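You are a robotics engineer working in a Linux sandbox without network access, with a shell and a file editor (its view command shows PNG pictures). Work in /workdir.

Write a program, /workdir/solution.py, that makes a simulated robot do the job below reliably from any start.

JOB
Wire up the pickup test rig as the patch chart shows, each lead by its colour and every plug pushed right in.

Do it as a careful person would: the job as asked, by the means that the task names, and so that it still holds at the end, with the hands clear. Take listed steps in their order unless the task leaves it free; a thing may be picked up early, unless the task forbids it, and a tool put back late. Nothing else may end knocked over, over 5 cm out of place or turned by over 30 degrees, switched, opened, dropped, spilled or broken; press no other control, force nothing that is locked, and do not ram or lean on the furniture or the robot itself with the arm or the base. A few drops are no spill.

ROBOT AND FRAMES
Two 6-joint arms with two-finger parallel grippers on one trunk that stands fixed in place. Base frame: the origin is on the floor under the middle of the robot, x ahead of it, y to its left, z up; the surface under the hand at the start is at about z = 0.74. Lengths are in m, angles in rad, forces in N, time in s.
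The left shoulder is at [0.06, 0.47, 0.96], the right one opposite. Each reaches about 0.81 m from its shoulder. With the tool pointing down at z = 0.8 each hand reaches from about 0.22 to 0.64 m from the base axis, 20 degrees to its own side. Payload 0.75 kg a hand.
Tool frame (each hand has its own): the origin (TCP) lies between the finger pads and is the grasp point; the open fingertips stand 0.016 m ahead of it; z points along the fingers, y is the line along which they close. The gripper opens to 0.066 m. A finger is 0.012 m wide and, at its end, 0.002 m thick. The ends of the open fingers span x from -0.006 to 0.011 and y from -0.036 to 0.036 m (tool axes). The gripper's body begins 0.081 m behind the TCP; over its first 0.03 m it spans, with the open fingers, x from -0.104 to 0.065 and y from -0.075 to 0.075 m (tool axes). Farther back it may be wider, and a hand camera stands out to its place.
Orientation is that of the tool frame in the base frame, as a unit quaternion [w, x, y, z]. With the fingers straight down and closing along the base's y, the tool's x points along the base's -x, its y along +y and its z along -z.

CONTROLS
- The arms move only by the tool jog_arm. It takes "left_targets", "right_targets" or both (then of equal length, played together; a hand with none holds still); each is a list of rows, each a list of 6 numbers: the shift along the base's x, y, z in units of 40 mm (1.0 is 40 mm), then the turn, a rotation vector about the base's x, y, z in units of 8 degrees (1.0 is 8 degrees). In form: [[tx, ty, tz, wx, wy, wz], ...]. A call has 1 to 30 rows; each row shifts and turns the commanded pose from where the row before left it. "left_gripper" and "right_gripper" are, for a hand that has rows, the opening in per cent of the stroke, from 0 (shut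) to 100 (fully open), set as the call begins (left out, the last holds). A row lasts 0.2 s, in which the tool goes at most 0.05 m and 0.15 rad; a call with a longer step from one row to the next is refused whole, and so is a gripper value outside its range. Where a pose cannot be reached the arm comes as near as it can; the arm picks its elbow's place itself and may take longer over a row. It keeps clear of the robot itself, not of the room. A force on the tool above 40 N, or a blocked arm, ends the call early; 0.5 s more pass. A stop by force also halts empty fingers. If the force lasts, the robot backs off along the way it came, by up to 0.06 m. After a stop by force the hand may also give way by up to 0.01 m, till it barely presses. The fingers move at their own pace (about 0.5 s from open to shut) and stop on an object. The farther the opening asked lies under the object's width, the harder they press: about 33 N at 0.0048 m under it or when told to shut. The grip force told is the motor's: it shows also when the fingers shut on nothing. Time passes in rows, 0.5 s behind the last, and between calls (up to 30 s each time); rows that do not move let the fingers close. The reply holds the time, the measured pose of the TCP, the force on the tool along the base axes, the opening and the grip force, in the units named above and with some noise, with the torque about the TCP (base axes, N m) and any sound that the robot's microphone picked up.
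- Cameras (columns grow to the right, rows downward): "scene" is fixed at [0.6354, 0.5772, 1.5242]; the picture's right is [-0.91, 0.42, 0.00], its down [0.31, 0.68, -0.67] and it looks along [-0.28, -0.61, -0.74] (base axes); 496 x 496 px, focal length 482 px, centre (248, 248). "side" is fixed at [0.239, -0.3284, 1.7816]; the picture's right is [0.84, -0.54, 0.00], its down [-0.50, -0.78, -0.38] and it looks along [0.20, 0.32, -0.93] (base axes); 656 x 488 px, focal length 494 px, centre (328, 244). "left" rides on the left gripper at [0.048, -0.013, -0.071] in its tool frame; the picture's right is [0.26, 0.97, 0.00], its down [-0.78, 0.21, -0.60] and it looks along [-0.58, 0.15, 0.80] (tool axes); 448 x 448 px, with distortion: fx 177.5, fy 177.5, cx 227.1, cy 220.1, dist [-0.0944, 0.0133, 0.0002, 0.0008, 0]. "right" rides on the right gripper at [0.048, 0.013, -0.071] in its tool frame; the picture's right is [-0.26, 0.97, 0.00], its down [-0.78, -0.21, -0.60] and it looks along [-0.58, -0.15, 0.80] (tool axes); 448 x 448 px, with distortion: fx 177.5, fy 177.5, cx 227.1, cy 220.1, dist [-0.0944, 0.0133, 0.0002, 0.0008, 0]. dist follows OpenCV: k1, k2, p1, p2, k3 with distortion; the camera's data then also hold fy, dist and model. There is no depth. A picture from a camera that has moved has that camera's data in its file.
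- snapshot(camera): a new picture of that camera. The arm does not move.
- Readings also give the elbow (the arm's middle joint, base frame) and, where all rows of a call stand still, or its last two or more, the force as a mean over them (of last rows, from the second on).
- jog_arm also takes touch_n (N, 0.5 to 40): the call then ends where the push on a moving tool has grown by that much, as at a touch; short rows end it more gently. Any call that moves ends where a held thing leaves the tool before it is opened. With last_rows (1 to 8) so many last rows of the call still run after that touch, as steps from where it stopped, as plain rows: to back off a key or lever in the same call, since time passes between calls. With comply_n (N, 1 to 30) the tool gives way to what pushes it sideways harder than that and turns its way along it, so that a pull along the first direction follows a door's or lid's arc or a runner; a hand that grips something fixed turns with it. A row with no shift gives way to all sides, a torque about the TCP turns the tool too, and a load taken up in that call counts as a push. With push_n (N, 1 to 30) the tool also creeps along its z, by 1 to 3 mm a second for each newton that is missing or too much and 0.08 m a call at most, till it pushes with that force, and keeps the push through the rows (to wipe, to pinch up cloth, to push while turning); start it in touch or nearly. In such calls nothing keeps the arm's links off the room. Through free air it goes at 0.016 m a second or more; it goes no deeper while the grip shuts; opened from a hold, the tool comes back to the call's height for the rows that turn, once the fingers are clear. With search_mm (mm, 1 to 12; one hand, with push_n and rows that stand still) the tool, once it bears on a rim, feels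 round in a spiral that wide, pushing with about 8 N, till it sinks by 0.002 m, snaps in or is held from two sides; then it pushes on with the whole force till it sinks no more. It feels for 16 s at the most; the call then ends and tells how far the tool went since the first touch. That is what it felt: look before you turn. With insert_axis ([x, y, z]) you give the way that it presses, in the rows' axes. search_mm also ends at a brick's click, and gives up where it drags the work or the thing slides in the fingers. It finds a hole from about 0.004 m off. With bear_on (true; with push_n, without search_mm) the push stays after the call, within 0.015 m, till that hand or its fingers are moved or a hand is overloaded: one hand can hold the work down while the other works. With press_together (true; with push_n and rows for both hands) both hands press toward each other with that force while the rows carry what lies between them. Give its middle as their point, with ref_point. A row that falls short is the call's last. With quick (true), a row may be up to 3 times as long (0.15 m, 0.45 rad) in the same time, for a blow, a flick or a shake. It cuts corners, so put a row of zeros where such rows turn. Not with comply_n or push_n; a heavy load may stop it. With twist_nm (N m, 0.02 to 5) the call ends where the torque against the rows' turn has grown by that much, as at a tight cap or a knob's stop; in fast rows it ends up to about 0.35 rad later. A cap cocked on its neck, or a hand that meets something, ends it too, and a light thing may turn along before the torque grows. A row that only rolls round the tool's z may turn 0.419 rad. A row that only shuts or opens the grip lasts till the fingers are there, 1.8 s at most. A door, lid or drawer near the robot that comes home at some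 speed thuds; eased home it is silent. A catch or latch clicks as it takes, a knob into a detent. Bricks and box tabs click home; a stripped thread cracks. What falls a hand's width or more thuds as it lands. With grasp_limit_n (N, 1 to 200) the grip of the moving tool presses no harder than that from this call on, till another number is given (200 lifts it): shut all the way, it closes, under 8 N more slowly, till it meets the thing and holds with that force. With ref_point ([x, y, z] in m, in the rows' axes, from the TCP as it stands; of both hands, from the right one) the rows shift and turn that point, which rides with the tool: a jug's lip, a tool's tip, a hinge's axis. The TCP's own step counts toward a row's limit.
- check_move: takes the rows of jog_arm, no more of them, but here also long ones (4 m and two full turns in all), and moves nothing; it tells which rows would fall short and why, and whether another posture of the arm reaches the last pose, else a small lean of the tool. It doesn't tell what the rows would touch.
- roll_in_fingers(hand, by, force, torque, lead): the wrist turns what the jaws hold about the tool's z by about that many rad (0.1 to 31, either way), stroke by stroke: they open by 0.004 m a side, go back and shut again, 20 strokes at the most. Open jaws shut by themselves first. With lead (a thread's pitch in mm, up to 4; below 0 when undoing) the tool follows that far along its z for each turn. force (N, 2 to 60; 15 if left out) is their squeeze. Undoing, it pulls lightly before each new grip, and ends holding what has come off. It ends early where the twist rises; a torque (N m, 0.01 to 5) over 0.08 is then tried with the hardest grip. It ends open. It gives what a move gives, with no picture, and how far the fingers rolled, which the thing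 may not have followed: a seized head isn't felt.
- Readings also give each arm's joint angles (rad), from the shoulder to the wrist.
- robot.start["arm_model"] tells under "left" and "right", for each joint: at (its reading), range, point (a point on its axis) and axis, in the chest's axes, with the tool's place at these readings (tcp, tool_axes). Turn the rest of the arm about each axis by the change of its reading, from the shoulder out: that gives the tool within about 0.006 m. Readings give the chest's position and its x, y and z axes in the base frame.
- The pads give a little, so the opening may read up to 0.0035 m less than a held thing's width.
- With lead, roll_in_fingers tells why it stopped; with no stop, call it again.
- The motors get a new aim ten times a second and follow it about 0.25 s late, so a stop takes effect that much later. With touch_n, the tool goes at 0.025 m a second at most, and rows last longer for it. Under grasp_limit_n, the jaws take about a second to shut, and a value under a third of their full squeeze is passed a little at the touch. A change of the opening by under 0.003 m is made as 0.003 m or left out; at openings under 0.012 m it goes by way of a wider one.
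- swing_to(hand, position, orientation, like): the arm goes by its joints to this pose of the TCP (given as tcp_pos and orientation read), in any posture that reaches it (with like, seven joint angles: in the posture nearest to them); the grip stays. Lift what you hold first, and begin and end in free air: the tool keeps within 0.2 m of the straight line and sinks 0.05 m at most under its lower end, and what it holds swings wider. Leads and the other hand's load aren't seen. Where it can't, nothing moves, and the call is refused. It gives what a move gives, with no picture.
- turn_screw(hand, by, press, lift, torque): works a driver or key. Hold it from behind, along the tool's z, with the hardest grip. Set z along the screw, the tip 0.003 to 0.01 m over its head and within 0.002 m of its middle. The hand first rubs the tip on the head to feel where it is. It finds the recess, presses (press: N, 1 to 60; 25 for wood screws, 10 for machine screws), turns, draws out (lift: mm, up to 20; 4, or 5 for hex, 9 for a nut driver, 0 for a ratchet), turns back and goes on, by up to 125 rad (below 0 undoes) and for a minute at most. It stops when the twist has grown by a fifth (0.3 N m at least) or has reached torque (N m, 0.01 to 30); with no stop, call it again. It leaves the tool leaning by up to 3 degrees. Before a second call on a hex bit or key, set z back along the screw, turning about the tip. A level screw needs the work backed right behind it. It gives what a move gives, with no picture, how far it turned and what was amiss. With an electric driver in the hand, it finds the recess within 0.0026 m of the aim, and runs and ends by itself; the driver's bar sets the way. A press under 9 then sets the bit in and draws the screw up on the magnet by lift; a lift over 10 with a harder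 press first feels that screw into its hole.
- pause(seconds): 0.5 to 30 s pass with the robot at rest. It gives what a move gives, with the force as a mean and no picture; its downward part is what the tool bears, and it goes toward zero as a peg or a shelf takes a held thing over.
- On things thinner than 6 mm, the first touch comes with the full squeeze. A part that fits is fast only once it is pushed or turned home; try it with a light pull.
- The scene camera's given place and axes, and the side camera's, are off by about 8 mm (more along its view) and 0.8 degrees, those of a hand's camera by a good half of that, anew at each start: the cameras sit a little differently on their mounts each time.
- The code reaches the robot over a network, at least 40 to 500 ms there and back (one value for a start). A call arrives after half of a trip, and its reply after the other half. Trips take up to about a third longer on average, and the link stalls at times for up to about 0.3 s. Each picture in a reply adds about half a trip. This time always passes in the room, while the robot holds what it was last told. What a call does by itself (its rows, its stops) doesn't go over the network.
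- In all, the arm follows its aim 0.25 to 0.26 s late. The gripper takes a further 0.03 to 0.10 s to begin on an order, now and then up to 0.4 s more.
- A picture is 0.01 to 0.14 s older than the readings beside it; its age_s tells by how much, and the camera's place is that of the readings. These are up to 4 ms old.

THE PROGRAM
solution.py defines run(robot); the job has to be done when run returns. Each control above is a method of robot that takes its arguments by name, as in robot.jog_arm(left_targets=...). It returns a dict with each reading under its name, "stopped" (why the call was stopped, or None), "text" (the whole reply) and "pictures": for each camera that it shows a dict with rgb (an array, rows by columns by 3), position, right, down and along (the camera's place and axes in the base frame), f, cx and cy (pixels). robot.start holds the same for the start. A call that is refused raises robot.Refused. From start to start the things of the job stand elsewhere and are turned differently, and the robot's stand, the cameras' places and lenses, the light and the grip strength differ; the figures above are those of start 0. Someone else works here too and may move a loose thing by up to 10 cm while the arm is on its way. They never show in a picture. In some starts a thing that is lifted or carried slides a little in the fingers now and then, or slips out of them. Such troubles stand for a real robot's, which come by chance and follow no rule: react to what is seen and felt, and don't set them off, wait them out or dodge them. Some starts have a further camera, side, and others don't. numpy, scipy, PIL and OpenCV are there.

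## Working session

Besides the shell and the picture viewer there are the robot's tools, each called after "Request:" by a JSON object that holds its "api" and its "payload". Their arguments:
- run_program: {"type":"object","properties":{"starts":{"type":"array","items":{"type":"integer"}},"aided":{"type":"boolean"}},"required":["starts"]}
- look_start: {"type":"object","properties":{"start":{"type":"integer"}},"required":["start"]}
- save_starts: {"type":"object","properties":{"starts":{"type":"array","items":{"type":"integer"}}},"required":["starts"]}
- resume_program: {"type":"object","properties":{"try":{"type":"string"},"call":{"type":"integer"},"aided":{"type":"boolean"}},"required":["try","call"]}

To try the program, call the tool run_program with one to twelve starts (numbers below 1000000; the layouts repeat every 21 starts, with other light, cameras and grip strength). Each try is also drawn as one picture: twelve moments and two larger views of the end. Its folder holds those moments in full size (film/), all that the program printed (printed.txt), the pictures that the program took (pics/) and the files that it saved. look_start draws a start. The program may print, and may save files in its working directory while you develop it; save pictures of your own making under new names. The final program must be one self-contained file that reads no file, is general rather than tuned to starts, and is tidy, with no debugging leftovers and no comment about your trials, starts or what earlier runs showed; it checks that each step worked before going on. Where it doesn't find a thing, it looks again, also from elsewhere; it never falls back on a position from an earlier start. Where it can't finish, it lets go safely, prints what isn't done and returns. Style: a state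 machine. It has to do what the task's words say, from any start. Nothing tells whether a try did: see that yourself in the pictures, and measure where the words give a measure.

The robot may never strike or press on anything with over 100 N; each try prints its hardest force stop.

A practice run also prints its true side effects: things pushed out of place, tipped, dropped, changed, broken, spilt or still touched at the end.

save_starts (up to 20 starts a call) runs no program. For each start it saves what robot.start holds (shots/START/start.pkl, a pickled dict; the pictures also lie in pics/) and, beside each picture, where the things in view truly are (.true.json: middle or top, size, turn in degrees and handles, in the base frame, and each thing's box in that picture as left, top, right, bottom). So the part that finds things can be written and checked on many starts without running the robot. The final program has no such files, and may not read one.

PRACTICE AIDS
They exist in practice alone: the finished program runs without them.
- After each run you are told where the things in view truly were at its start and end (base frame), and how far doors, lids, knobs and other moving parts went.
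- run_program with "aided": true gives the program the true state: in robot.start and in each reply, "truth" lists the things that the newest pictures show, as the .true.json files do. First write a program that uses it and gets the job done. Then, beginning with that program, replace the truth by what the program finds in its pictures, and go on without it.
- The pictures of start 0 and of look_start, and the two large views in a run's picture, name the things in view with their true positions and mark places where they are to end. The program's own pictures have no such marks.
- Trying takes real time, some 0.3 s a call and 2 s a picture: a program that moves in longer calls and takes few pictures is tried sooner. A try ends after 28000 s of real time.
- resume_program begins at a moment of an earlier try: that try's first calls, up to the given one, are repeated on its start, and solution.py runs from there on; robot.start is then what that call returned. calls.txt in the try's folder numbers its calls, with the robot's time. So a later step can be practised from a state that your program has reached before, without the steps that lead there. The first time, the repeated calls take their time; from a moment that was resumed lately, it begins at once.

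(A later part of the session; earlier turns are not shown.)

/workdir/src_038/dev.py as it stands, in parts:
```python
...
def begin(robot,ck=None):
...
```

View /tmp/m.png

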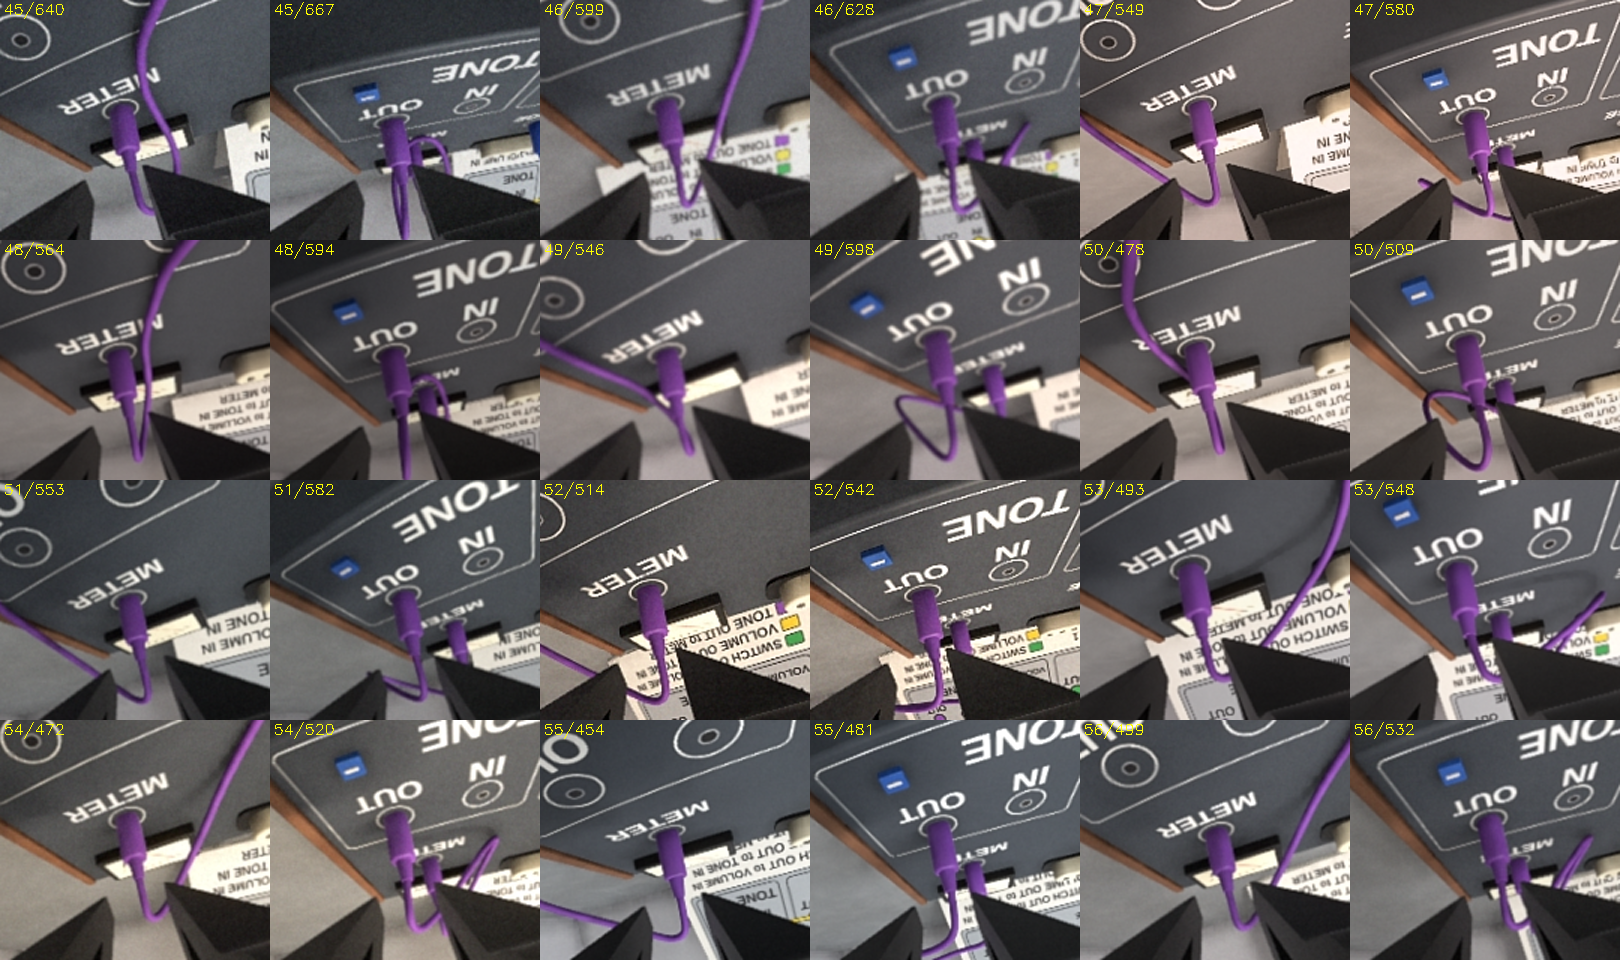

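```bash
cd /workdir && for s in 51 52 53; do echo == $s; awk '{$1="";$2="";$3=""; print}' runs/038_start$s/calls.txt | sort | uniq -c | sort -rn | head; done; head -5 runs/038_start53/calls.txt; cat runs/038_start53/pics/632_right.json | head -c 900; echo; grep -n "class Insertion" -A135 src/g_*.py | cut -d- -f2- | cut -c1-170
```

```text
== 51
    499    jog_arm
    118    snapshot
== 52
    472    jog_arm
    113    snapshot
== 53
    454    jog_arm
    118    snapshot
1 2.5 s jog_arm
2 5.4 s jog_arm
3 9.4 s jog_arm
4 9.7 s snapshot
5 11.8 s jog_arm
{"position": [0.3671, -0.0946, 0.8491], "right": [0.1372, 0.9529, 0.2708], "down": [-0.0105, -0.2719, 0.9623], "along": [0.9905, -0.1349, -0.0272], "f": 177.5, "cx": 227.1, "cy": 220.1, "fy": 177.5, "dist": [-0.0944, 0.0133, 0.0002, 0.0008, 0], "model": "radial", "age_s": 0.13}
206:class Insertion:
    """A held plug's way into the socket at hole, with the fingers toward yaw.

    The plug can topple in the fingers, and then binds in the socket. So the hand is kept over centre as it pushes.
    """

    def __init__(self, arm, held, yaw, hole):
        self.arm, self.yaw, self.hole, self.frame = arm, yaw, hole, rot_z(yaw)
        self.targets = [hole + self.frame[:, :2] @ offset for offset in PECKS]
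        self.floors, self.snaps, self.toppled = [0.0], arm.link.snaps, 0.0
        self.hold(held)
        self.approach = Approach(arm, self.axes, self.tip, 0.016 * UP)
        self.settle()

    def hold(self, held):
        self.held, self.axes = held, upright(held, self.yaw)
        self.tip, self.grip = (held.at(along) + self.arm.pin_error for along in (PIN_TIP, GRIP_ALONG))

    def settle(self):
        """Starts a push from where the hand stands."""
        self.centre, self.force, self.trim, self.lean = self.arm.locate(self.grip), np.zeros(3), np.zeros(3), 0.06

    @property
    def depth(self):
        return self.hole[2] - self.arm.locate(self.tip)[2] - np.median(self.floors)

    @property
    def snapped(self):
        return self.arm.link.snaps > self.snaps

    @property
    def inside(self):
        return self.snapped or self.depth > 0.005

    def press(self, force, twists=0, sway=0):
        """Bears down on the pin, twisting it to and fro so many times, and swaying forth and back with a force."""
        arm, here, forward = self.arm, self.arm.locate(self.grip), self.frame[:, 0]
        behind = np.clip((self.centre - here) @ forward / 0.044, -0.05, 0.05)
        self.lean = np.clip(self.lean + behind, -0.1, 0.15)
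        goal, path = np.r_[self.centre[:2], here[2] - 0.0015], [arm.aim]
        shares = np.linspace(0, 1, 8 * twists + 1) if twists else np.zeros(2)
        for share in shares:
            axes = rot(self.trim + TWIST * np.sin(2 * np.pi * twists * share) * UP) @ self.axes
            path.append(arm.inverse(goal - axes @ self.grip, axes, path[-1]))
            if path[-1] is None:
                raise Setback("the push was out of reach")
        before, self.force = self.force, force * ((self.lean + behind) * forward - UP)
        ramp = np.minimum(np.arange(1, len(shares) + 1) / min(len(shares), 3), 1)[:, None]
        forces = before + ramp * (self.force - before) + sway * np.sin(2 * np.pi * shares)[:, None] * forward
        arm.press(path[1:], forces, arm.locate(self.tip))
        self.trim = np.clip(self.trim + 0.5 * rotvec(self.axes @ arm.pose[1].T) * (1, 1, 0), -0.03, 0.03)
        say('push', force, twists, round(self.force @ forward, 1), sway, 'at', np.round((arm.locate(self.grip) - self.hole) @ self.frame * 1000 - (0, 0, 27.5), 1), 'rot',

    def ease(self):
        """Takes the load off where the hand stands."""
        self.arm.lag = np.zeros(6)
        self.arm.press([self.arm.joints] * 3, np.outer((0.6, 0.3, 0), self.force), self.arm.locate(self.tip))

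    def topple(self, drift):
        """Allows for the plug's turn in the fingers where the hand has drifted forward with the pin standing still."""
        angle = np.sign(drift) * max(abs(drift) - 0.0005, 0) / (PIN_TIP - GRIP_ALONG)
        self.toppled += angle
        if abs(self.toppled) > rad(12):
            raise Setback("the plug has turned in the fingers")
        direction = unit(self.held.direction - angle * self.frame[:, 0] @ self.axes)
        self.hold(Plug(self.held.at(GRIP_ALONG) - GRIP_ALONG * direction, direction, across=self.held.axes[:, 1]))
        self.approach.axes, self.approach.point = self.axes, self.tip

    def peck(self):
        """Sets the pin down at the next spot; tells whether it went into the socket there."""
        if not self.targets:
            raise Setback("the pin did not find the socket")
        arm, frame, floor = self.arm, self.frame, np.median(self.floors)
        target = self.targets.pop(0)
        goal = target - (floor + 0.003) * UP
        miss = self.approach.line_up(goal, 0.36, lambda miss: (abs(miss @ frame) < (0.001, 0.0008, 0.0015)).all())
        self.approach.glide(goal, (0.27, 0.18, 0.09, 0))
        say('peck', np.round((target - self.hole) @ frame * 1000, 1), self.approach.passes, 'miss', np.round(miss @ frame * 1000, 1), 'at', np.round((arm.locate(self.tip)
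        self.targets = [other for other in self.targets if norm((other - target + miss)[:2]) > 0.0007]
        landing = arm.locate(self.tip)
        self.settle()
        self.press(4)
        for force, twists, sway, least in PROBES:
            if least < self.depth < 0.0055:
                self.press(force, twists, sway)
            else:
                break
        drift = (arm.locate(self.tip) - landing) @ frame[:, 0]
        if self.inside:
            self.centre = (self.centre + arm.locate(self.grip)) / 2
            error = (self.centre - self.hole) * (1, 1, 0)
            say('PINERR', arm.name, np.round(error @ frame * 1000, 1), 'drift', round(drift * 1000, 1), 'learnt', np.round(arm.pin_error @ self.axes.T @ frame * 1000, 1),
            arm.pin_error = arm.pin_error - 0.25 * np.clip(error @ self.axes, -0.0015, 0.0015)
            return True
        self.floors.append(self.depth + floor)
        self.topple(drift)
        return False

    def push(self):
        """Twists the plug in under a growing push, till it snaps home or the fingers slide."""
        for force, twists, sway in PUSHES:
            if self.snapped or not 0.004 < self.depth < 0.0165:
                break
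            self.press(force, twists, sway)
        self.ease()
```

```bash
cd /workdir && cat src/dev.py; cat e.py; cat mk.sh; cat sm.py; diff -r src src_038 && echo src_same
```

```text
# ---- development harness
import pickle as _pk, os as _os, time as _tm
np.set_printoptions(precision=4,suppress=True,linewidth=200)
def say(*a):
    with open('log.txt','a') as f: print(f'[{Rec.n}]',*a,file=f)
class Rec:
    n=0
    def __init__(s,robot): s._r=robot; s.start=robot.start; s.Refused=robot.Refused
    def __getattr__(s,name):
        def f(**k):
            if _tm.time()-_t0>LIMIT: say('REAL TIME LIMIT'); raise SystemExit
            r=getattr(s._r,name)(**k); Rec.n+=1
            with open('calls.pkl','ab') as o: _pk.dump((Rec.n,name,k,{a:b for a,b in r.items() if a!='pictures'}),o)
            return r
        return f
def checkpoint(obj,link,tag=''):
    r=link.robot; link.robot=None
    _os.makedirs('ck',exist_ok=True); _pk.dump(obj,open(f'ck/{Rec.n}.pkl','wb')); link.robot=r; say('checkpoint',tag)
def keep(cam,tag,**extra):
    extra['armname']=cam.arm.name
    _os.makedirs('views',exist_ok=True)
    _pk.dump(dict(picture=cam.picture,place=cam.place,axes=cam.axes,**extra),open(f'views/{Rec.n:04d}_{tag}.pkl','wb'))
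    cv2.imwrite(f'views/{Rec.n:04d}_{tag}.png',cam.rgb[...,::-1])
import sys as _sys, types as _ty
_m=_ty.ModuleType('sol'); _sys.modules['sol']=_m
def _register():
    for k,v in list(globals().items()):
        if isinstance(v,type) and v.__module__==__name__: v.__module__='sol'; setattr(_m,k,v)
def restore(robot,path):
    _register()
    obj=_pk.load(open(path,'rb')); link=obj[0]; link.robot=Rec(robot); Rec.n=int(_os.path.basename(path)[:-4]); return obj
def shot(link,c,tag=''):
    cv2.imwrite(f'views/{Rec.n+1:04d}_{c}{tag}.png',link.call('snapshot',camera=c)['pictures'][c]['rgb'][...,::-1])
def show(job,p):
    return f'<{np.round(job.room.to_panel(p.middle)*1000,1)} yaw {np.degrees(wrap(p.yaw-job.room.yaw)):.0f} dip {np.degrees(p.dip):.1f} s {p.score:.2f}>'
LIMIT=600;DIAGNOSE=True
STOP=lambda job,state:False
def trace(job,state):
    global JOB; JOB=job
    say('==',state.__name__,job.colour,job.socket,job.arm.name,'t',job.link.reading['clock'],'real',round(_tm.time()-_t0),'cpu',round(_tm.process_time()),_tm.strftime('%H:%M:%S'))
    if state.__name__ in ('read_chart','survey','choose','carry','aim','regrip','lay_down','finish','take_up'):
        _register();l=job.link;r=l.robot;l.robot=None;l.reading.pop('pictures',None);v=job.views;job.views=None
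        _os.makedirs('ck',exist_ok=True);_pk.dump((l,job,state.__name__),open(f'ck/{Rec.n}.pkl','wb'));l.robot=r;job.views=v
    if STOP(job,state): raise SystemExit
_t0=_tm.time()
def begin(robot,ck=None):
    global _t0; _t0=_tm.time()
    _register()
    try:
        if ck:
            l,job,state=restore(robot,'/workdir/runs/'+ck);upgrade(job);job.run(getattr(job,state))
        else:
            job=Job(Rec(robot));job.run(job.start)
    except SystemExit: pass
    except Exception:
        import traceback;say(traceback.format_exc())

def DIAG(arm): return ''
def diag(arm):
    cam=arm.look();f=track_panel(JOB.calibration.on_panel(cam),(),(0.002,0.01))
    if not f: return 'lost'
    T=cam.axes@f[0].axes.T;ins=JOB.insertion
    hole=cam.place+T@(np.r_[SOCKETS[JOB.socket],0]-f[0].place)
    return f'dhole {np.round((hole-ins.hole)@ins.frame*1000,1)} drot {np.round(np.degrees(rotvec(T@JOB.room.axes.T))@ins.frame,1)}'
def truth(arm):
    r=arm.link.call('snapshot',camera=arm.name); ins=JOB.insertion
    cv2.imwrite(f'views/{Rec.n:04d}_push.png',r['pictures'][arm.name]['rgb'][...,::-1])
    t=r.get('truth'); t=t if isinstance(t,list) else t.get('things')
    p=min((x for x in t if x['name']==JOB.colour+' plug'),key=lambda x:norm(np.array(x['centre'])-ins.hole),default=None)
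    return p and (p['centre'],p['tilt'],p['yaw'],p['foot_top_z'])

def TAG():
    f=_sys._getframe(2);o=[]
    while f.f_code.co_name!='run': o.append(f.f_code.co_name);f=f.f_back
    return 'standing' if 'check_home' in o else o[-1]+('_across' if 'look_across' in o else '')

def upgrade(job):
    if not hasattr(job,'rests'): job.rests=defaultdict(list)
    if job.grasp and not hasattr(job.grasp,'deeper'): job.grasp.deeper=0.0
LIMIT=3900
def run(robot): begin(robot)
#!/bin/bash
cd /workdir; cat src/[a-z]_*.py src/dev.py $1 > solution.py
import re,sys,glob
short=lambda s:s.replace('SWITCH ','S').replace('VOLUME ','V').replace('TONE ','T')
W={'the plug is not where it was':'notthere','found no way to take the plug':'noway','the pin did not find the socket':'nohole','did not find the plug':'notfound','the plug lies badly in the fingers':'badgrip','the fingers missed the plug':'missed','the plug slipped out of the fingers':'slipped'}
for d in sorted(glob.glob(f'runs/{sys.argv[1]}_start*'),key=lambda d:int(d.split('start')[1])):
    if sys.argv[2:] and d.split('start')[1] not in sys.argv[2:]: continue
    o=[];t=''
    for l in open(d+'/log.txt'):
        m=re.match(r'\[(\d+)\] (.*)',l)
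        if not m:
            if 'Error' in l:o.append(l.strip())
            continue
        n,x=m.groups()
        if x.startswith('=='): t=re.search(r' t (\S+)',x).group(1)
        if x.startswith('SEATED'): o.append(short(x[7:].split(' att')[0])+';')
        elif x.startswith('STUCK'): o.append('st')
        elif x.startswith('SNAP'): o.append('sn')
        elif x.startswith('standing') and (x.endswith('False') or float(x.split()[1])>=1.2) and o and o[-1]=='sn': o.append('gap'+x.split()[1])
        elif x.startswith('PINERR') and int(x.split()[-1])>2: o.append('x'+x.split()[-1])
        elif x.startswith('SETBACK'):
            y=x.split(' ',2)[2].strip();o.append(f'{n}!'+W.get(y,'FORCE' if 'force on' in y else 'LEFT' if 'held thing' in y else y[:30]))
        elif x.startswith(('REFLY','RIG MOVED','LOST','REAL')): o.append(n+':'+x.split()[0])
        elif x.startswith('== lay_down'): o.append('lay')
    print('##',d[5:],t,' '.join(o))
src_same
```

View /workdir/runs/038_start53/film.png

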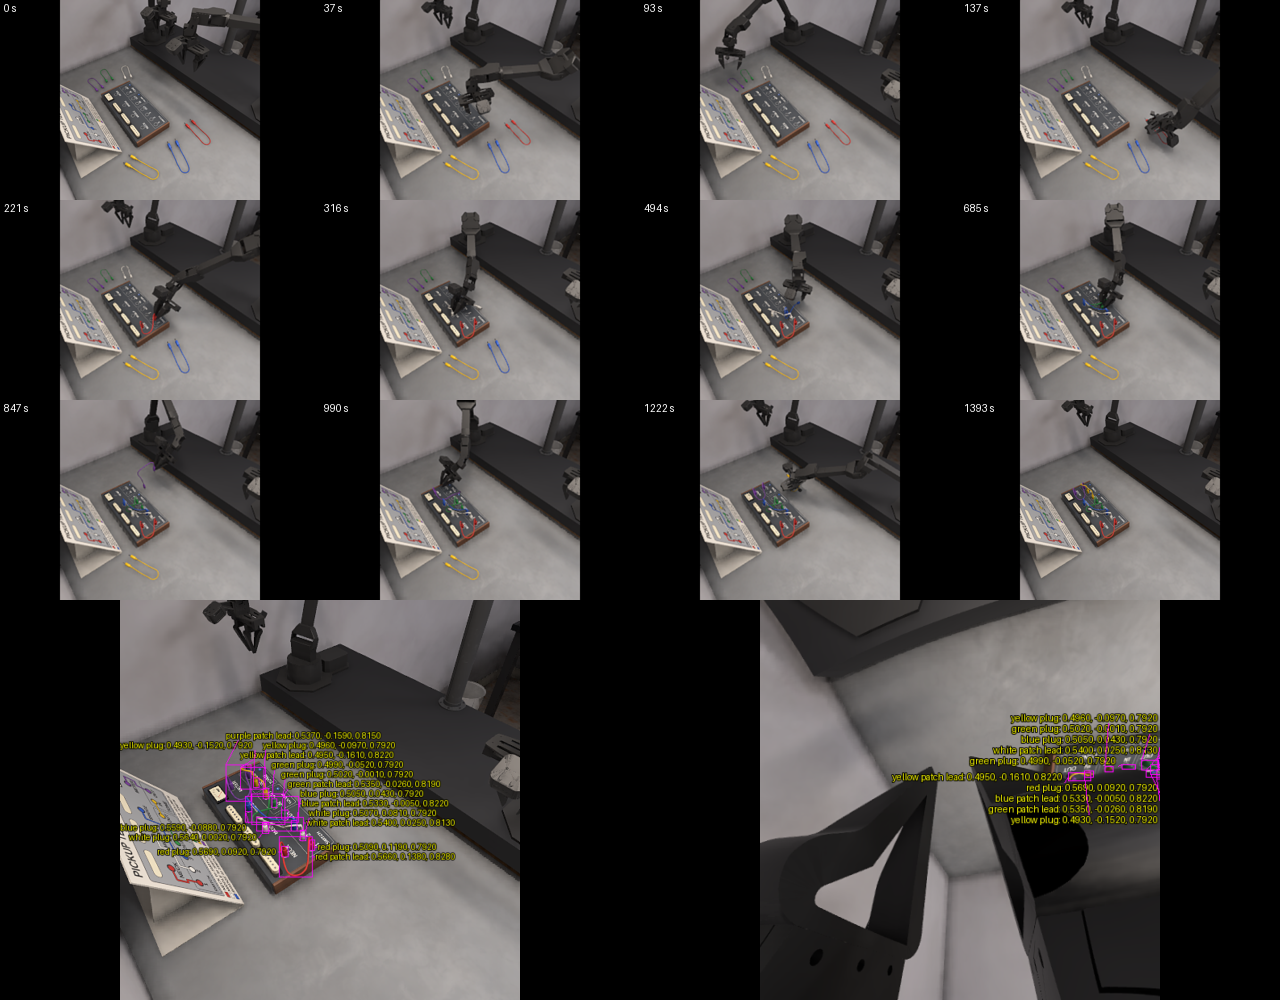

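```bash
cd /workdir && cat > e2.py <<'E'
LIMIT=4500
def shot(*a): pass
def run(robot): begin(robot)
E
./mk.sh e2.py && python3 -c "import ast;ast.parse(open('solution.py').read());print('ok')" && df -h /workdir | tail -1
```

```text
ok
/dev/vda        252G   13G   69G  16% /
```

Request:
{"api": "run_program", "payload": {"starts": [57,58,59,60,61,62,63,64,65,66,67,68]}}

```text
start 57: the program ran to its end; ended at 1327 s after 586 calls; force stops 0; side effects: none; picture: runs/039_start57/film.png
truly, at the start (base frame, m): red patch lead middle [0.383, 0.215, 0.743]; red plug middle [0.338, 0.142, 0.746], turned 73.0 degrees; red plug middle [0.376, 0.13, 0.746], turned 72.0 degrees; white patch lead middle [0.375, -0.39, 0.744]; white plug middle [0.346, -0.309, 0.746], turned 97.0 degrees; white plug middle [0.386, -0.307, 0.746], turned -173.0 degrees; blue patch lead middle [0.532, 0.279, 0.743]; blue plug middle [0.505, 0.198, 0.746], turned 85.0 degrees; blue plug middle [0.544, 0.194, 0.746], turned 85.0 degrees; green patch lead middle [0.405, -0.466, 0.743]; green plug middle [0.391, -0.382, 0.746], turned -140.0 degrees; green plug middle [0.431, -0.384, 0.746], turned 86.0 degrees; yellow patch lead middle [0.628, 0.196, 0.743]; yellow plug middle [0.585, 0.122, 0.746], turned 74.0 degrees; yellow plug middle [0.623, 0.11, 0.746], turned 73.0 degrees; purple patch lead middle [0.641, -0.464, 0.743]
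truly, at the end (base frame, m): red patch lead middle [0.537, 0.042, 0.816]; red plug middle [0.477, 0.032, 0.792], turned -52.0 degrees; red plug middle [0.539, 0.009, 0.792], turned -11.0 degrees; white patch lead middle [0.529, -0.023, 0.845]; white plug middle [0.477, -0.006, 0.792], turned -104.0 degrees; white plug middle [0.54, -0.081, 0.792], turned -148.0 degrees; blue patch lead middle [0.524, -0.096, 0.839]; blue plug middle [0.54, -0.171, 0.792], turned -46.0 degrees; blue plug middle [0.478, -0.044, 0.792], turned -19.0 degrees; green patch lead middle [0.516, -0.117, 0.848]; green plug middle [0.478, -0.088, 0.792], turned -173.0 degrees; green plug middle [0.478, -0.14, 0.792], turned 47.0 degrees; yellow patch lead middle [0.5, -0.216, 0.862]; yellow plug middle [0.478, -0.184, 0.792], turned 23.0 degrees; yellow plug middle [0.479, -0.24, 0.792], turned 165.0 degrees; purple patch lead middle [0.532, -0.307, 0.819]

start 58: the program ran to its end; ended at 1600 s after 630 calls; force stops 0; side effects: none; picture: runs/039_start58/film.png
truly, at the start (base frame, m): red patch lead middle [0.34, 0.289, 0.743]; red plug middle [0.355, 0.205, 0.746], turned 114.0 degrees; red plug middle [0.391, 0.221, 0.746], turned 114.0 degrees; white patch lead middle [0.438, -0.417, 0.743]; white plug middle [0.408, -0.337, 0.746], turned 97.0 degrees; white plug middle [0.447, -0.332, 0.746], turned 98.0 degrees; blue patch lead middle [0.508, 0.297, 0.743]; blue plug middle [0.498, 0.211, 0.746], turned 97.0 degrees; blue plug middle [0.538, 0.216, 0.746], turned 97.0 degrees; green patch lead middle [0.666, -0.27, 0.743]; green plug middle [0.63, -0.192, 0.746], turned 101.0 degrees; green plug middle [0.669, -0.184, 0.746], turned 102.0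 degrees; yellow patch lead middle [0.635, 0.307, 0.743]; yellow plug middle [0.605, 0.226, 0.746], turned 82.0 degrees; yellow plug middle [0.644, 0.221, 0.746], turned 82.0 degrees; purple patch lead middle [0.572, -0.456, 0.743]
truly, at the end (base frame, m): red patch lead middle [0.512, 0.119, 0.83]; red plug middle [0.457, 0.096, 0.792], turned 3.0 degrees; red plug middle [0.519, 0.072, 0.792], turned -1.0 degrees; white patch lead middle [0.509, 0.046, 0.838]; white plug middle [0.457, 0.058, 0.792], turned -106.0 degrees; white plug middle [0.519, -0.018, 0.792], turned -123.0 degrees; blue patch lead middle [0.483, -0.028, 0.818]; blue plug middle [0.519, -0.108, 0.792], turned -61.0 degrees; blue plug middle [0.457, 0.02, 0.792], turned 11.0 degrees; green patch lead middle [0.476, -0.05, 0.862]; green plug middle [0.457, -0.024, 0.792], turned -115.0 degrees; green plug middle [0.457, -0.076, 0.792], turned 37.0 degrees; yellow patch lead middle [0.491, -0.16, 0.844]; yellow plug middle [0.456, -0.176, 0.792], turned -47.0 degrees; yellow plug middle [0.457, -0.12, 0.792], turned -17.0 degrees; purple patch lead middle [0.497, -0.232, 0.812]

start 59: the program ran to its end; ended at 1557 s after 685 calls; force stops 0; side effects: none; picture: runs/039_start59/film.png
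truly, at the start (base frame, m): red patch lead middle [0.425, 0.06, 0.743]; red plug middle [0.362, 0.001, 0.746], turned 58.0 degrees; red plug middle [0.396, -0.021, 0.746], turned 57.0 degrees; white patch lead middle [0.344, -0.398, 0.743]; white plug middle [0.354, -0.313, 0.746], turned 69.0 degrees; white plug middle [0.392, -0.327, 0.746], turned 70.0 degrees; blue patch lead middle [0.521, 0.227, 0.743]; blue plug middle [0.505, 0.142, 0.746], turned 94.0 degrees; blue plug middle [0.545, 0.145, 0.746], turned 93.0 degrees; green patch lead middle [0.506, -0.544, 0.743]; green plug middle [0.508, -0.458, 0.746], turned 75.0 degrees; green plug middle [0.547, -0.468, 0.746], turned 76.0 degrees; yellow patch lead middle [0.635, 0.209, 0.743]; yellow plug middle [0.602, 0.13, 0.746], turned 81.0 degrees; yellow plug middle [0.641, 0.123, 0.746], turned 80.0 degrees; purple patch lead middle [0.62, -0.497, 0.743]
truly, at the end (base frame, m): red patch lead middle [0.577, 0.025, 0.832]; red plug middle [0.587, -0.016, 0.792], turned 80.0 degrees; red plug middle [0.526, 0.01, 0.792], turned -12.0 degrees; white patch lead middle [0.566, -0.039, 0.832]; white plug middle [0.525, -0.028, 0.792], turned -103.0 degrees; white plug middle [0.585, -0.105, 0.792], turned -157.0 degrees; blue patch lead middle [0.573, -0.139, 0.811]; blue plug middle [0.583, -0.196, 0.792], turned -54.0 degrees; blue plug middle [0.524, -0.067, 0.792], turned -22.0 degrees; green patch lead middle [0.528, -0.109, 0.827]; green plug middle [0.523, -0.11, 0.793], turned -130.0 degrees; green plug middle [0.522, -0.162, 0.792], turned 105.0 degrees; yellow patch lead middle [0.555, -0.246, 0.844]; yellow plug middle [0.519, -0.262, 0.792], turned -30.0 degrees; yellow plug middle [0.521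, -0.207, 0.793], turned -3.0 degrees; purple patch lead middle [0.563, -0.318, 0.813]

start 60: the program ran to its end; ended at 1992 s after 958 calls; force stops 2, the hardest at 40 N; side effects: none; picture: runs/039_start60/film.png
truly, at the start (base frame, m): red patch lead middle [0.388, 0.256, 0.743]; red plug middle [0.412, 0.174, 0.746], turned 121.0 degrees; red plug middle [0.447, 0.194, 0.746], turned 120.0 degrees; white patch lead middle [0.411, -0.323, 0.743]; white plug middle [0.364, -0.252, 0.746], turned 110.0 degrees; white plug middle [0.401, -0.238, 0.746], turned 111.0 degrees; blue patch lead middle [0.524, 0.206, 0.743]; blue plug middle [0.5, 0.123, 0.746], turned 88.0 degrees; blue plug middle [0.54, 0.121, 0.746], turned 87.0 degrees; green patch lead middle [0.533, -0.499, 0.743]; green plug middle [0.497, -0.421, 0.746], turned 101.0 degrees; green plug middle [0.536, -0.413, 0.746], turned 102.0 degrees; yellow patch lead middle [0.614, 0.205, 0.743]; yellow plug middle [0.588, 0.123, 0.746], turned 86.0 degrees; yellow plug middle [0.628, 0.12, 0.746], turned 85.0 degrees; purple patch lead middle [0.651, -0.463, 0.743]
truly, at the end (base frame, m): red patch lead middle [0.55, 0.07, 0.842]; red plug middle [0.496, 0.049, 0.792], turned 11.0 degrees; red plug middle [0.557, 0.024, 0.792], turned -13.0 degrees; white patch lead middle [0.541, -0.052, 0.82]; white plug middle [0.556, -0.066, 0.798], turned 140.0 degrees; white plug middle [0.495, 0.01, 0.792], turned -81.0 degrees; blue patch lead middle [0.521, -0.079, 0.812]; blue plug middle [0.556, -0.156, 0.792], turned -47.0 degrees; blue plug middle [0.495, -0.028, 0.792], turned -5.0 degrees; green patch lead middle [0.51, -0.091, 0.813]; green plug middle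 [0.494, -0.072, 0.795], turned -159.0 degrees; green plug middle [0.494, -0.124, 0.793], turned -14.0 degrees; yellow patch lead middle [0.487, -0.166, 0.862]; yellow plug middle [0.494, -0.167, 0.793], turned -39.0 degrees; yellow plug middle [0.493, -0.223, 0.792], turned 165.0 degrees; purple patch lead middle [0.533, -0.28, 0.812]
Not done: no plug is seated in MIDDLE.

start 61: the program ran to its end; ended at 1309 s after 600 calls; force stops 0; side effects: none; picture: runs/039_start61/film.png
truly, at the start (base frame, m): red patch lead middle [0.395, 0.302, 0.743]; red plug middle [0.387, 0.217, 0.746], turned 99.0 degrees; red plug middle [0.427, 0.222, 0.746], turned 98.0 degrees; white patch lead middle [0.37, -0.42, 0.743]; white plug middle [0.347, -0.338, 0.746], turned 93.0 degrees; white plug middle [0.387, -0.336, 0.746], turned 93.0 degrees; blue patch lead middle [0.639, 0.21, 0.745]; blue plug middle [0.633, 0.127, 0.746], turned -172.0 degrees; blue plug middle [0.673, 0.131, 0.746], turned 174.0 degrees; green patch lead middle [0.539, -0.417, 0.743]; green plug middle [0.5, -0.34, 0.746], turned 104.0 degrees; green plug middle [0.539, -0.331, 0.746], turned 104.0 degrees; yellow patch lead middle [0.563, 0.281, 0.743]; yellow plug middle [0.584, 0.197, 0.746], turned 117.0 degrees; yellow plug middle [0.62, 0.216, 0.746], turned -81.0 degrees; purple patch lead middle [0.603, -0.438, 0.743]
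truly, at the end (base frame, m): red patch lead middle [0.455, 0.127, 0.83]; red plug middle [0.403, 0.095, 0.792], turned 12.0 degrees; red plug middle [0.469, 0.083, 0.792], turned 11.0 degrees; white patch lead middle [0.473, 0.028, 0.812]; white plug middle [0.41, 0.058, 0.792], turned -95.0 degrees; white plug middle [0.485, -0.006, 0.792], turned 105.0 degrees; blue patch lead middle [0.469, -0.028, 0.847]; blue plug middle [0.417, 0.02, 0.792], turned 89.0 degrees; blue plug middle [0.501, -0.094, 0.792], turned 135.0 degrees; green patch lead middle [0.433, -0.021, 0.818]; green plug middle [0.425, -0.023, 0.792], turned -168.0 degrees; green plug middle [0.434, -0.074, 0.792], turned 104.0 degrees; yellow patch lead middle [0.445, -0.134, 0.871]; yellow plug middle [0.452, -0.173, 0.792], turned 15.0 degrees; yellow plug middle [0.442, -0.118, 0.792], turned 148.0 degrees; purple patch lead middle [0.516, -0.235, 0.824]

start 62: the program ran to its end; ended at 1382 s after 588 calls; force stops 0; side effects: none; picture: runs/039_start62/film.png
truly, at the start (base frame, m): red patch lead middle [0.363, 0.297, 0.743]; red plug middle [0.397, 0.218, 0.746], turned 128.0 degrees; red plug middle [0.429, 0.242, 0.746], turned 127.0 degrees; white patch lead middle [0.358, -0.39, 0.743]; white plug middle [0.35, -0.305, 0.746], turned 82.0 degrees; white plug middle [0.39, -0.311, 0.746], turned 83.0 degrees; blue patch lead middle [0.561, 0.275, 0.743]; blue plug middle [0.498, 0.216, 0.746], turned 113.0 degrees; blue plug middle [0.532, 0.195, 0.746], turned 83.0 degrees; green patch lead middle [0.545, -0.416, 0.743]; green plug middle [0.496, -0.342, 0.746], turned 11.0 degrees; green plug middle [0.534, -0.336, 0.746], turned 42.0 degrees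; yellow patch lead middle [0.648, 0.293, 0.745]; yellow plug middle [0.62, 0.217, 0.746], turned -141.0 degrees; yellow plug middle [0.639, 0.21, 0.748], turned 92.0 degrees; purple patch lead middle [0.634, -0.44, 0.745]
truly, at the end (base frame, m): red patch lead middle [0.553, 0.122, 0.849]; red plug middle [0.499, 0.107, 0.792], turned 14.0 degrees; red plug middle [0.557, 0.074, 0.792], turned 0.0 degrees; white patch lead middle [0.548, 0.043, 0.832]; white plug middle [0.494, 0.069, 0.792], turned -124.0 degrees; white plug middle [0.544, -0.015, 0.792], turned 165.0 degrees; blue patch lead middle [0.533, -0.032, 0.836]; blue plug middle [0.53, -0.104, 0.792], turned 176.0 degrees; blue plug middle [0.488, 0.032, 0.792], turned 3.0 degrees; green patch lead middle [0.489, -0.01, 0.819]; green plug middle [0.482, -0.012, 0.793], turned -165.0 degrees; green plug middle [0.474, -0.063, 0.792], turned 99.0 degrees; yellow patch lead middle [0.446, -0.126, 0.86]; yellow plug middle [0.467, -0.107, 0.792], turned -54.0 degrees; yellow plug middle [0.459, -0.163, 0.792], turned 178.0 degrees; purple patch lead middle [0.492, -0.235, 0.856]

start 63: the program ran to its end; ended at 2230 s after 986 calls; force stops 0; side effects: none; picture: runs/039_start63/film.png
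truly, at the start (base frame, m): red patch lead middle [0.343, 0.244, 0.743]; red plug middle [0.291, 0.176, 0.746], turned 67.0 degrees; red plug middle [0.328, 0.16, 0.746], turned 66.0 degrees; white patch lead middle [0.425, -0.431, 0.743]; white plug middle [0.394, -0.352, 0.746], turned 98.0 degrees; white plug middle [0.433, -0.346, 0.746], turned 98.0 degrees; blue patch lead middle [0.405, 0.277, 0.743]; blue plug middle [0.372, 0.197, 0.746], turned 82.0 degrees; blue plug middle [0.412, 0.191, 0.746], turned 81.0 degrees; green patch lead middle [0.535, -0.442, 0.743]; green plug middle [0.503, -0.363, 0.746], turned 98.0 degrees; green plug middle [0.543, -0.356, 0.746], turned 99.0 degrees; yellow patch lead middle [0.567, 0.285, 0.743]; yellow plug middle [0.56, 0.2, 0.746], turned 99.0 degrees; yellow plug middle [0.6, 0.206, 0.746], turned 98.0 degrees; purple patch lead middle [0.674, -0.419, 0.743]
truly, at the end (base frame, m): red patch lead middle [0.472, 0.125, 0.827]; red plug middle [0.426, 0.092, 0.792], turned 24.0 degrees; red plug middle [0.491, 0.079, 0.792], turned 7.0 degrees; white patch lead middle [0.485, 0.004, 0.813]; white plug middle [0.433, 0.054, 0.792], turned -126.0 degrees; white plug middle [0.508, -0.009, 0.796], turned 98.0 degrees; blue patch lead middle [0.493, -0.017, 0.832]; blue plug middle [0.523, -0.098, 0.792], turned -125.0 degrees; blue plug middle [0.439, 0.017, 0.792], turned 12.0 degrees; green patch lead middle [0.465, -0.079, 0.818]; green plug middle [0.447, -0.026, 0.792], turned -125.0 degrees; green plug middle [0.457, -0.077, 0.793], turned -179.0 degrees; yellow patch lead middle [0.47, -0.157, 0.817]; yellow plug middle [0.465, -0.121, 0.793], turned -123.0 degrees; yellow plug middle [0.475, -0.176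, 0.794], turned 144.0 degrees; purple patch lead middle [0.516, -0.208, 0.814]
Not done: no plug is seated in MIDDLE.

start 64: the program ran to its end; ended at 1289 s after 559 calls; force stops 0; side effects: none; picture: runs/039_start64/film.png
truly, at the start (base frame, m): red patch lead middle [0.421, 0.286, 0.743]; red plug middle [0.423, 0.2, 0.746], turned 106.0 degrees; red plug middle [0.461, 0.211, 0.746], turned 105.0 degrees; white patch lead middle [0.354, -0.271, 0.743]; white plug middle [0.301, -0.205, 0.746], turned 116.0 degrees; white plug middle [0.337, -0.188, 0.746], turned 116.0 degrees; blue patch lead middle [0.515, 0.325, 0.743]; blue plug middle [0.496, 0.241, 0.746], turned 92.0 degrees; blue plug middle [0.536, 0.241, 0.746], turned 91.0 degrees; green patch lead middle [0.482, -0.402, 0.743]; green plug middle [0.489, -0.316, 0.746], turned 72.0 degrees; green plug middle [0.527, -0.329, 0.746], turned 73.0 degrees; yellow patch lead middle [0.643, 0.283, 0.743]; yellow plug middle [0.584, 0.22, 0.746], turned 60.0 degrees; yellow plug middle [0.619, 0.201, 0.746], turned 60.0 degrees; purple patch lead middle [0.664, -0.421, 0.743]
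truly, at the end (base frame, m): red patch lead middle [0.557, 0.11, 0.817]; red plug middle [0.5, 0.099, 0.792], turned -37.0 degrees; red plug middle [0.56, 0.07, 0.792], turned -9.0 degrees; white patch lead middle [0.549, 0.044, 0.838]; white plug middle [0.497, 0.061, 0.792], turned -111.0 degrees; white plug middle [0.552, -0.019, 0.792], turned -119.0 degrees; blue patch lead middle [0.514, -0.027, 0.818]; blue plug middle [0.545, -0.109, 0.792], turned -53.0 degrees; blue plug middle [0.494, 0.023, 0.792], turned 7.0 degrees; green patch lead middle [0.513, -0.055, 0.864]; green plug middle [0.49, -0.02, 0.792], turned -173.0 degrees; green plug middle [0.486, -0.072, 0.792], turned 47.0 degrees; yellow patch lead middle [0.504, -0.159, 0.859]; yellow plug middle [0.478, -0.172, 0.792], turned -26.0 degrees; yellow plug middle [0.482, -0.116, 0.792], turned 48.0 degrees; purple patch lead middle [0.513, -0.209, 0.814]

start 65: the program ran to its end; ended at 1211 s after 528 calls; force stops 0; side effects: none; picture: runs/039_start65/film.png
truly, at the start (base frame, m): red patch lead middle [0.452, 0.317, 0.743]; red plug middle [0.445, 0.232, 0.746], turned 100.0 degrees; red plug middle [0.485, 0.238, 0.746], turned 99.0 degrees; white patch lead middle [0.421, -0.42, 0.743]; white plug middle [0.402, -0.337, 0.746], turned 89.0 degrees; white plug middle [0.442, -0.338, 0.746], turned 89.0 degrees; blue patch lead middle [0.541, 0.275, 0.743]; blue plug middle [0.555, 0.19, 0.746], turned 113.0 degrees; blue plug middle [0.592, 0.206, 0.746], turned 113.0 degrees; green patch lead middle [0.577, -0.419, 0.744]; green plug middle [0.544, -0.344, 0.746], turned -169.0 degrees; green plug middle [0.561, -0.336, 0.746], turned -159.0 degrees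; yellow patch lead middle [0.681, 0.306, 0.743]; yellow plug middle [0.65, 0.226, 0.746], turned 82.0 degrees; yellow plug middle [0.689, 0.22, 0.746], turned 81.0 degrees; purple patch lead middle [0.621, -0.435, 0.743]
truly, at the end (base frame, m): red patch lead middle [0.514, 0.119, 0.822]; red plug middle [0.465, 0.087, 0.792], turned 9.0 degrees; red plug middle [0.531, 0.077, 0.792], turned 11.0 degrees; white patch lead middle [0.535, 0.046, 0.83]; white plug middle [0.474, 0.05, 0.792], turned -105.0 degrees; white plug middle [0.551, -0.01, 0.792], turned -108.0 degrees; blue patch lead middle [0.515, -0.028, 0.819]; blue plug middle [0.57, -0.098, 0.792], turned -34.0 degrees; blue plug middle [0.482, 0.013, 0.792], turned 9.0 degrees; green patch lead middle [0.525, -0.034, 0.849]; green plug middle [0.491, -0.03, 0.792], turned -106.0 degrees; green plug middle [0.503, -0.08, 0.792], turned -123.0 degrees; yellow patch lead middle [0.512, -0.143, 0.874]; yellow plug middle [0.525, -0.178, 0.792], turned 142.0 degrees; yellow plug middle [0.512, -0.124, 0.792], turned -162.0 degrees; purple patch lead middle [0.588, -0.242, 0.846]

start 66: the program ran to its end; ended at 1509 s after 675 calls; force stops 0; side effects: none; picture: runs/039_start66/film.png
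truly, at the start (base frame, m): red patch lead middle [0.448, 0.299, 0.743]; red plug middle [0.389, 0.233, 0.746], turned 157.0 degrees; red plug middle [0.43, 0.218, 0.746], turned 123.0 degrees; white patch lead middle [0.306, -0.363, 0.743]; white plug middle [0.329, -0.28, 0.746], turned 61.0 degrees; white plug middle [0.364, -0.299, 0.746], turned 62.0 degrees; blue patch lead middle [0.538, 0.267, 0.747]; blue plug middle [0.487, 0.204, 0.746], turned -141.0 degrees; blue plug middle [0.513, 0.191, 0.747], turned 81.0 degrees; green patch lead middle [0.501, -0.413, 0.743]; green plug middle [0.508, -0.328, 0.746], turned 72.0 degrees; green plug middle [0.546, -0.34, 0.746], turned 72.0 degrees; yellow patch lead middle [0.551, 0.32, 0.743]; yellow plug middle [0.56, 0.234, 0.746], turned 19.0 degrees; yellow plug middle [0.597, 0.247, 0.746], turned 109.0 degrees; purple patch lead middle [0.71, -0.406, 0.743]
truly, at the end (base frame, m): red patch lead middle [0.509, 0.095, 0.814]; red plug middle [0.464, 0.098, 0.793], turned -93.0 degrees; red plug middle [0.527, 0.074, 0.792], turned -3.0 degrees; white patch lead middle [0.491, 0.037, 0.849]; white plug middle [0.465, 0.06, 0.792], turned -89.0 degrees; white plug middle [0.527, -0.016, 0.792], turned 143.0 degrees; blue patch lead middle [0.475, -0.039, 0.81]; blue plug middle [0.528, -0.106, 0.792], turned 139.0 degrees; blue plug middle [0.465, 0.022, 0.793], turned -86.0 degrees; green patch lead middle [0.479, -0.056, 0.87]; green plug middle [0.465, -0.022, 0.792], turned -174.0 degrees; green plug middle [0.466, -0.074, 0.792], turned 9.0 degrees; yellow patch lead middle [0.459, -0.186, 0.832]; yellow plug middle [0.467, -0.174, 0.792], turned -72.0 degrees; yellow plug middle [0.466, -0.119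, 0.792], turned 45.0 degrees; purple patch lead middle [0.512, -0.193, 0.813]

start 67: the program ran to its end; ended at 1215 s after 533 calls; force stops 1, the hardest at 40 N; side effects: none; picture: runs/039_start67/film.png
truly, at the start (base frame, m): red patch lead middle [0.3, 0.239, 0.743]; red plug middle [0.3, 0.153, 0.746], turned 104.0 degrees; red plug middle [0.339, 0.163, 0.746], turned 104.0 degrees; white patch lead middle [0.367, -0.307, 0.743]; white plug middle [0.299, -0.254, 0.746], turned 129.0 degrees; white plug middle [0.33, -0.229, 0.746], turned 129.0 degrees; blue patch lead middle [0.505, 0.273, 0.743]; blue plug middle [0.508, 0.187, 0.746], turned 105.0 degrees; blue plug middle [0.546, 0.198, 0.746], turned 105.0 degrees; green patch lead middle [0.519, -0.419, 0.743]; green plug middle [0.506, -0.335, 0.746], turned 85.0 degrees; green plug middle [0.546, -0.338, 0.746], turned 86.0 degrees; yellow patch lead middle [0.701, 0.264, 0.743]; yellow plug middle [0.666, 0.186, 0.746], turned 79.0 degrees; yellow plug middle [0.705, 0.178, 0.746], turned 79.0 degrees; purple patch lead middle [0.603, -0.403, 0.743]
truly, at the end (base frame, m): red patch lead middle [0.539, 0.106, 0.821]; red plug middle [0.484, 0.099, 0.792], turned -114.0 degrees; red plug middle [0.543, 0.069, 0.792], turned -3.0 degrees; white patch lead middle [0.529, 0.043, 0.839]; white plug middle [0.48, 0.061, 0.792], turned -128.0 degrees; white plug middle [0.533, -0.021, 0.792], turned -143.0 degrees; blue patch lead middle [0.516, -0.039, 0.847]; blue plug middle [0.524, -0.11, 0.792], turned -44.0 degrees; blue plug middle [0.476, 0.023, 0.792], turned 8.0 degrees; green patch lead middle [0.508, -0.044, 0.827]; green plug middle [0.471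, -0.02, 0.792], turned -172.0 degrees; green plug middle [0.465, -0.072, 0.792], turned 56.0 degrees; yellow patch lead middle [0.495, -0.151, 0.835]; yellow plug middle [0.455, -0.172, 0.792], turned -29.0 degrees; yellow plug middle [0.46, -0.116, 0.792], turned 40.0 degrees; purple patch lead middle [0.501, -0.197, 0.813]

start 68: the program ran to its end; ended at 1551 s after 636 calls; force stops 0; side effects: none; picture: runs/039_start68/film.png
truly, at the start (base frame, m): red patch lead middle [0.32, 0.239, 0.743]; red plug middle [0.34, 0.156, 0.746], turned 118.0 degrees; red plug middle [0.375, 0.174, 0.746], turned 117.0 degrees; white patch lead middle [0.335, -0.333, 0.743]; white plug middle [0.309, -0.252, 0.746], turned 94.0 degrees; white plug middle [0.349, -0.249, 0.746], turned 95.0 degrees; blue patch lead middle [0.509, 0.272, 0.743]; blue plug middle [0.491, 0.188, 0.746], turned 92.0 degrees; blue plug middle [0.531, 0.189, 0.746], turned 92.0 degrees; green patch lead middle [0.493, -0.447, 0.743]; green plug middle [0.508, -0.363, 0.746], turned 66.0 degrees; green plug middle [0.545, -0.379, 0.746], turned 67.0 degrees; yellow patch lead middle [0.622, 0.244, 0.743]; yellow plug middle [0.589, 0.165, 0.746], turned 80.0 degrees; yellow plug middle [0.628, 0.158, 0.746], turned 80.0 degrees; purple patch lead middle [0.584, -0.432, 0.743]
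truly, at the end (base frame, m): red patch lead middle [0.522, 0.081, 0.833]; red plug middle [0.467, 0.061, 0.792], turned 0.0 degrees; red plug middle [0.527, 0.033, 0.792], turned -3.0 degrees; white patch lead middle [0.516, -0.026, 0.819]; white plug middle [0.522, -0.057, 0.792], turned 60.0 degrees; white plug middle [0.465, 0.023, 0.792], turned 160.0 degrees; blue patch lead middle [0.484, -0.063, 0.821]; blue plug middle [0.517, -0.146, 0.793], turned -45.0 degrees; blue plug middle [0.463, -0.015, 0.792], turned 1.0 degrees; green patch lead middle [0.474, -0.093, 0.869]; green plug middle [0.46, -0.059, 0.793], turned -173.0 degrees; green plug middle [0.457, -0.111, 0.792], turned 47.0 degrees; yellow patch lead middle [0.491, -0.192, 0.836]; yellow plug middle [0.452, -0.211, 0.792], turned -17.0 degrees; yellow plug middle [0.455, -0.155, 0.792], turned 47.0 degrees; purple patch lead middle [0.499, -0.289, 0.832]
```

```bash
cd /workdir && cp final_038.py solution.py; python3 sm.py 039
```

```text
## 039_start57 1321.8 st sn NECK; st 121!the plug is not in its socket x3 158!LEFT st sn S1; sn gap1.3 S2; st sn MIDDLE; 295!LEFT st sn S3; sn BRIDGE; sn SOUT; st sn VIN; 434!LEFT sn METER; sn TOUT; lay sn VOUT; x3 sn TIN;
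## 039_start58 1594.8 x8 sn NECK; sn S1; st st sn S2; 223!LEFT st sn MIDDLE; sn S3; x3 sn BRIDGE; 314!noway lay lay 367!LEFT 380!badgrip lay x3 sn METER; st sn TOUT; lay sn TIN; sn VOUT; st sn SOUT; sn VIN;
## 039_start59 1552.2 x3 sn S1; st st sn NECK; sn S2; x4 st sn MIDDLE; 271:REFLY st sn S3; st sn BRIDGE; lay st sn SOUT; x7 sn VIN; x3 st sn METER; st sn TOUT; lay x3 sn TIN; st sn VOUT;
## 039_start60 1989.2 x3 sn NECK; sn S1; 150!LEFT st 159!the plug is not in its socket 222!nohole lay x7 st sn S2; 312!notthere 323!notthere lay 346!noway 358!notthere x3 st sn S3; st st sn BRIDGE; x5 st sn gap2.0 SOUT; st sn VIN; 591:REFLY st sn METER; x3 sn TOUT; lay sn TIN; st sn VOUT; lay 785!notthere x11 st 852!the plug is not in its socket 869!notfound 878:RIG 879!FORCE 883!FORCE 901!notfound 919!notfound 937!notfound 955:RIG 955!notfound
## 039_start61 1305.0 sn NECK; sn S1; sn gap2.0 S2; x9 200!LEFT st 209!the plug is not in its socket 243!LEFT st sn MIDDLE; lay sn S3; 333!LEFT sn BRIDGE; 386:REFLY sn SOUT; sn VIN; sn METER; sn TOUT; lay x3 sn TIN; st sn VOUT;
## 039_start62 1378.1 sn NECK; sn S1; 142!LEFT st sn S2; 188!LEFT st sn MIDDLE; 223:REFLY 242!LEFT st sn S3; x3 sn BRIDGE; x3 st sn SOUT; x3 sn VIN; 397!notthere 413!badgrip lay 452!LEFT st sn METER; sn TOUT; lay sn TIN; sn VOUT;
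## 039_start63 2225.2 sn NECK; 136!nohole lay sn S1; x4 211!LEFT st sn S2; 241!LEFT x7 st 296!the plug is not in its socket x3 st 339!the plug is not in its socket 361!notfound st 387!the plug is not in its socket sn S3; sn BRIDGE; 465:REFLY sn VIN; st sn SOUT; lay sn METER; st sn TOUT; lay 643!a pose was out of reach lay 658!notthere 671!slipped x3 sn VOUT; sn TIN; 765!notfound 789!notfound 813!notfound 837!notfound 861!notfound 887!notfound 911!notfound 935!notfound 959!notfound 983!notfound
## 039_start64 1284.6 st sn NECK; st sn S1; st sn S2; st sn MIDDLE; sn S3; sn BRIDGE; sn SOUT; st sn VIN; lay sn METER; x3 sn TOUT; lay 477!a pose was out of reach lay sn TIN; 527!notthere sn VOUT;
## 039_start65 1207.1 sn NECK; sn S1; sn S2; st sn MIDDLE; sn S3; st sn BRIDGE; st sn SOUT; st sn VIN; sn METER; sn TOUT; lay sn TIN; st sn VOUT;
## 039_start66 1505.2 x3 st sn NECK; x3 sn S1; 151!LEFT sn S2; 194!notthere 202!notthere 216!badgrip lay sn MIDDLE; 263!badgrip lay st 308!the plug is not in its socket sn S3; 348:RIG lay sn BRIDGE; sn gap5.5 st st sn VIN; SOUT; lay st sn METER; sn TOUT; lay sn TIN; st sn VOUT;
## 039_start67 1211.0 sn NECK; sn S1; x4 176!FORCE sn gap2.0 S2; sn MIDDLE; sn S3; lay lay sn BRIDGE; sn SOUT; st sn VIN; sn METER; sn TOUT; lay 483:REFLY sn TIN; sn VOUT;
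## 039_start68 1546.6 sn NECK; sn S1; 146!LEFT st 154!the plug is not in its socket 170!badgrip lay x5 sn S2; lay sn MIDDLE; sn S3; st sn BRIDGE; x5 st sn SOUT; sn VIN; sn METER; sn TOUT; lay sn TIN; st sn VOUT;
```

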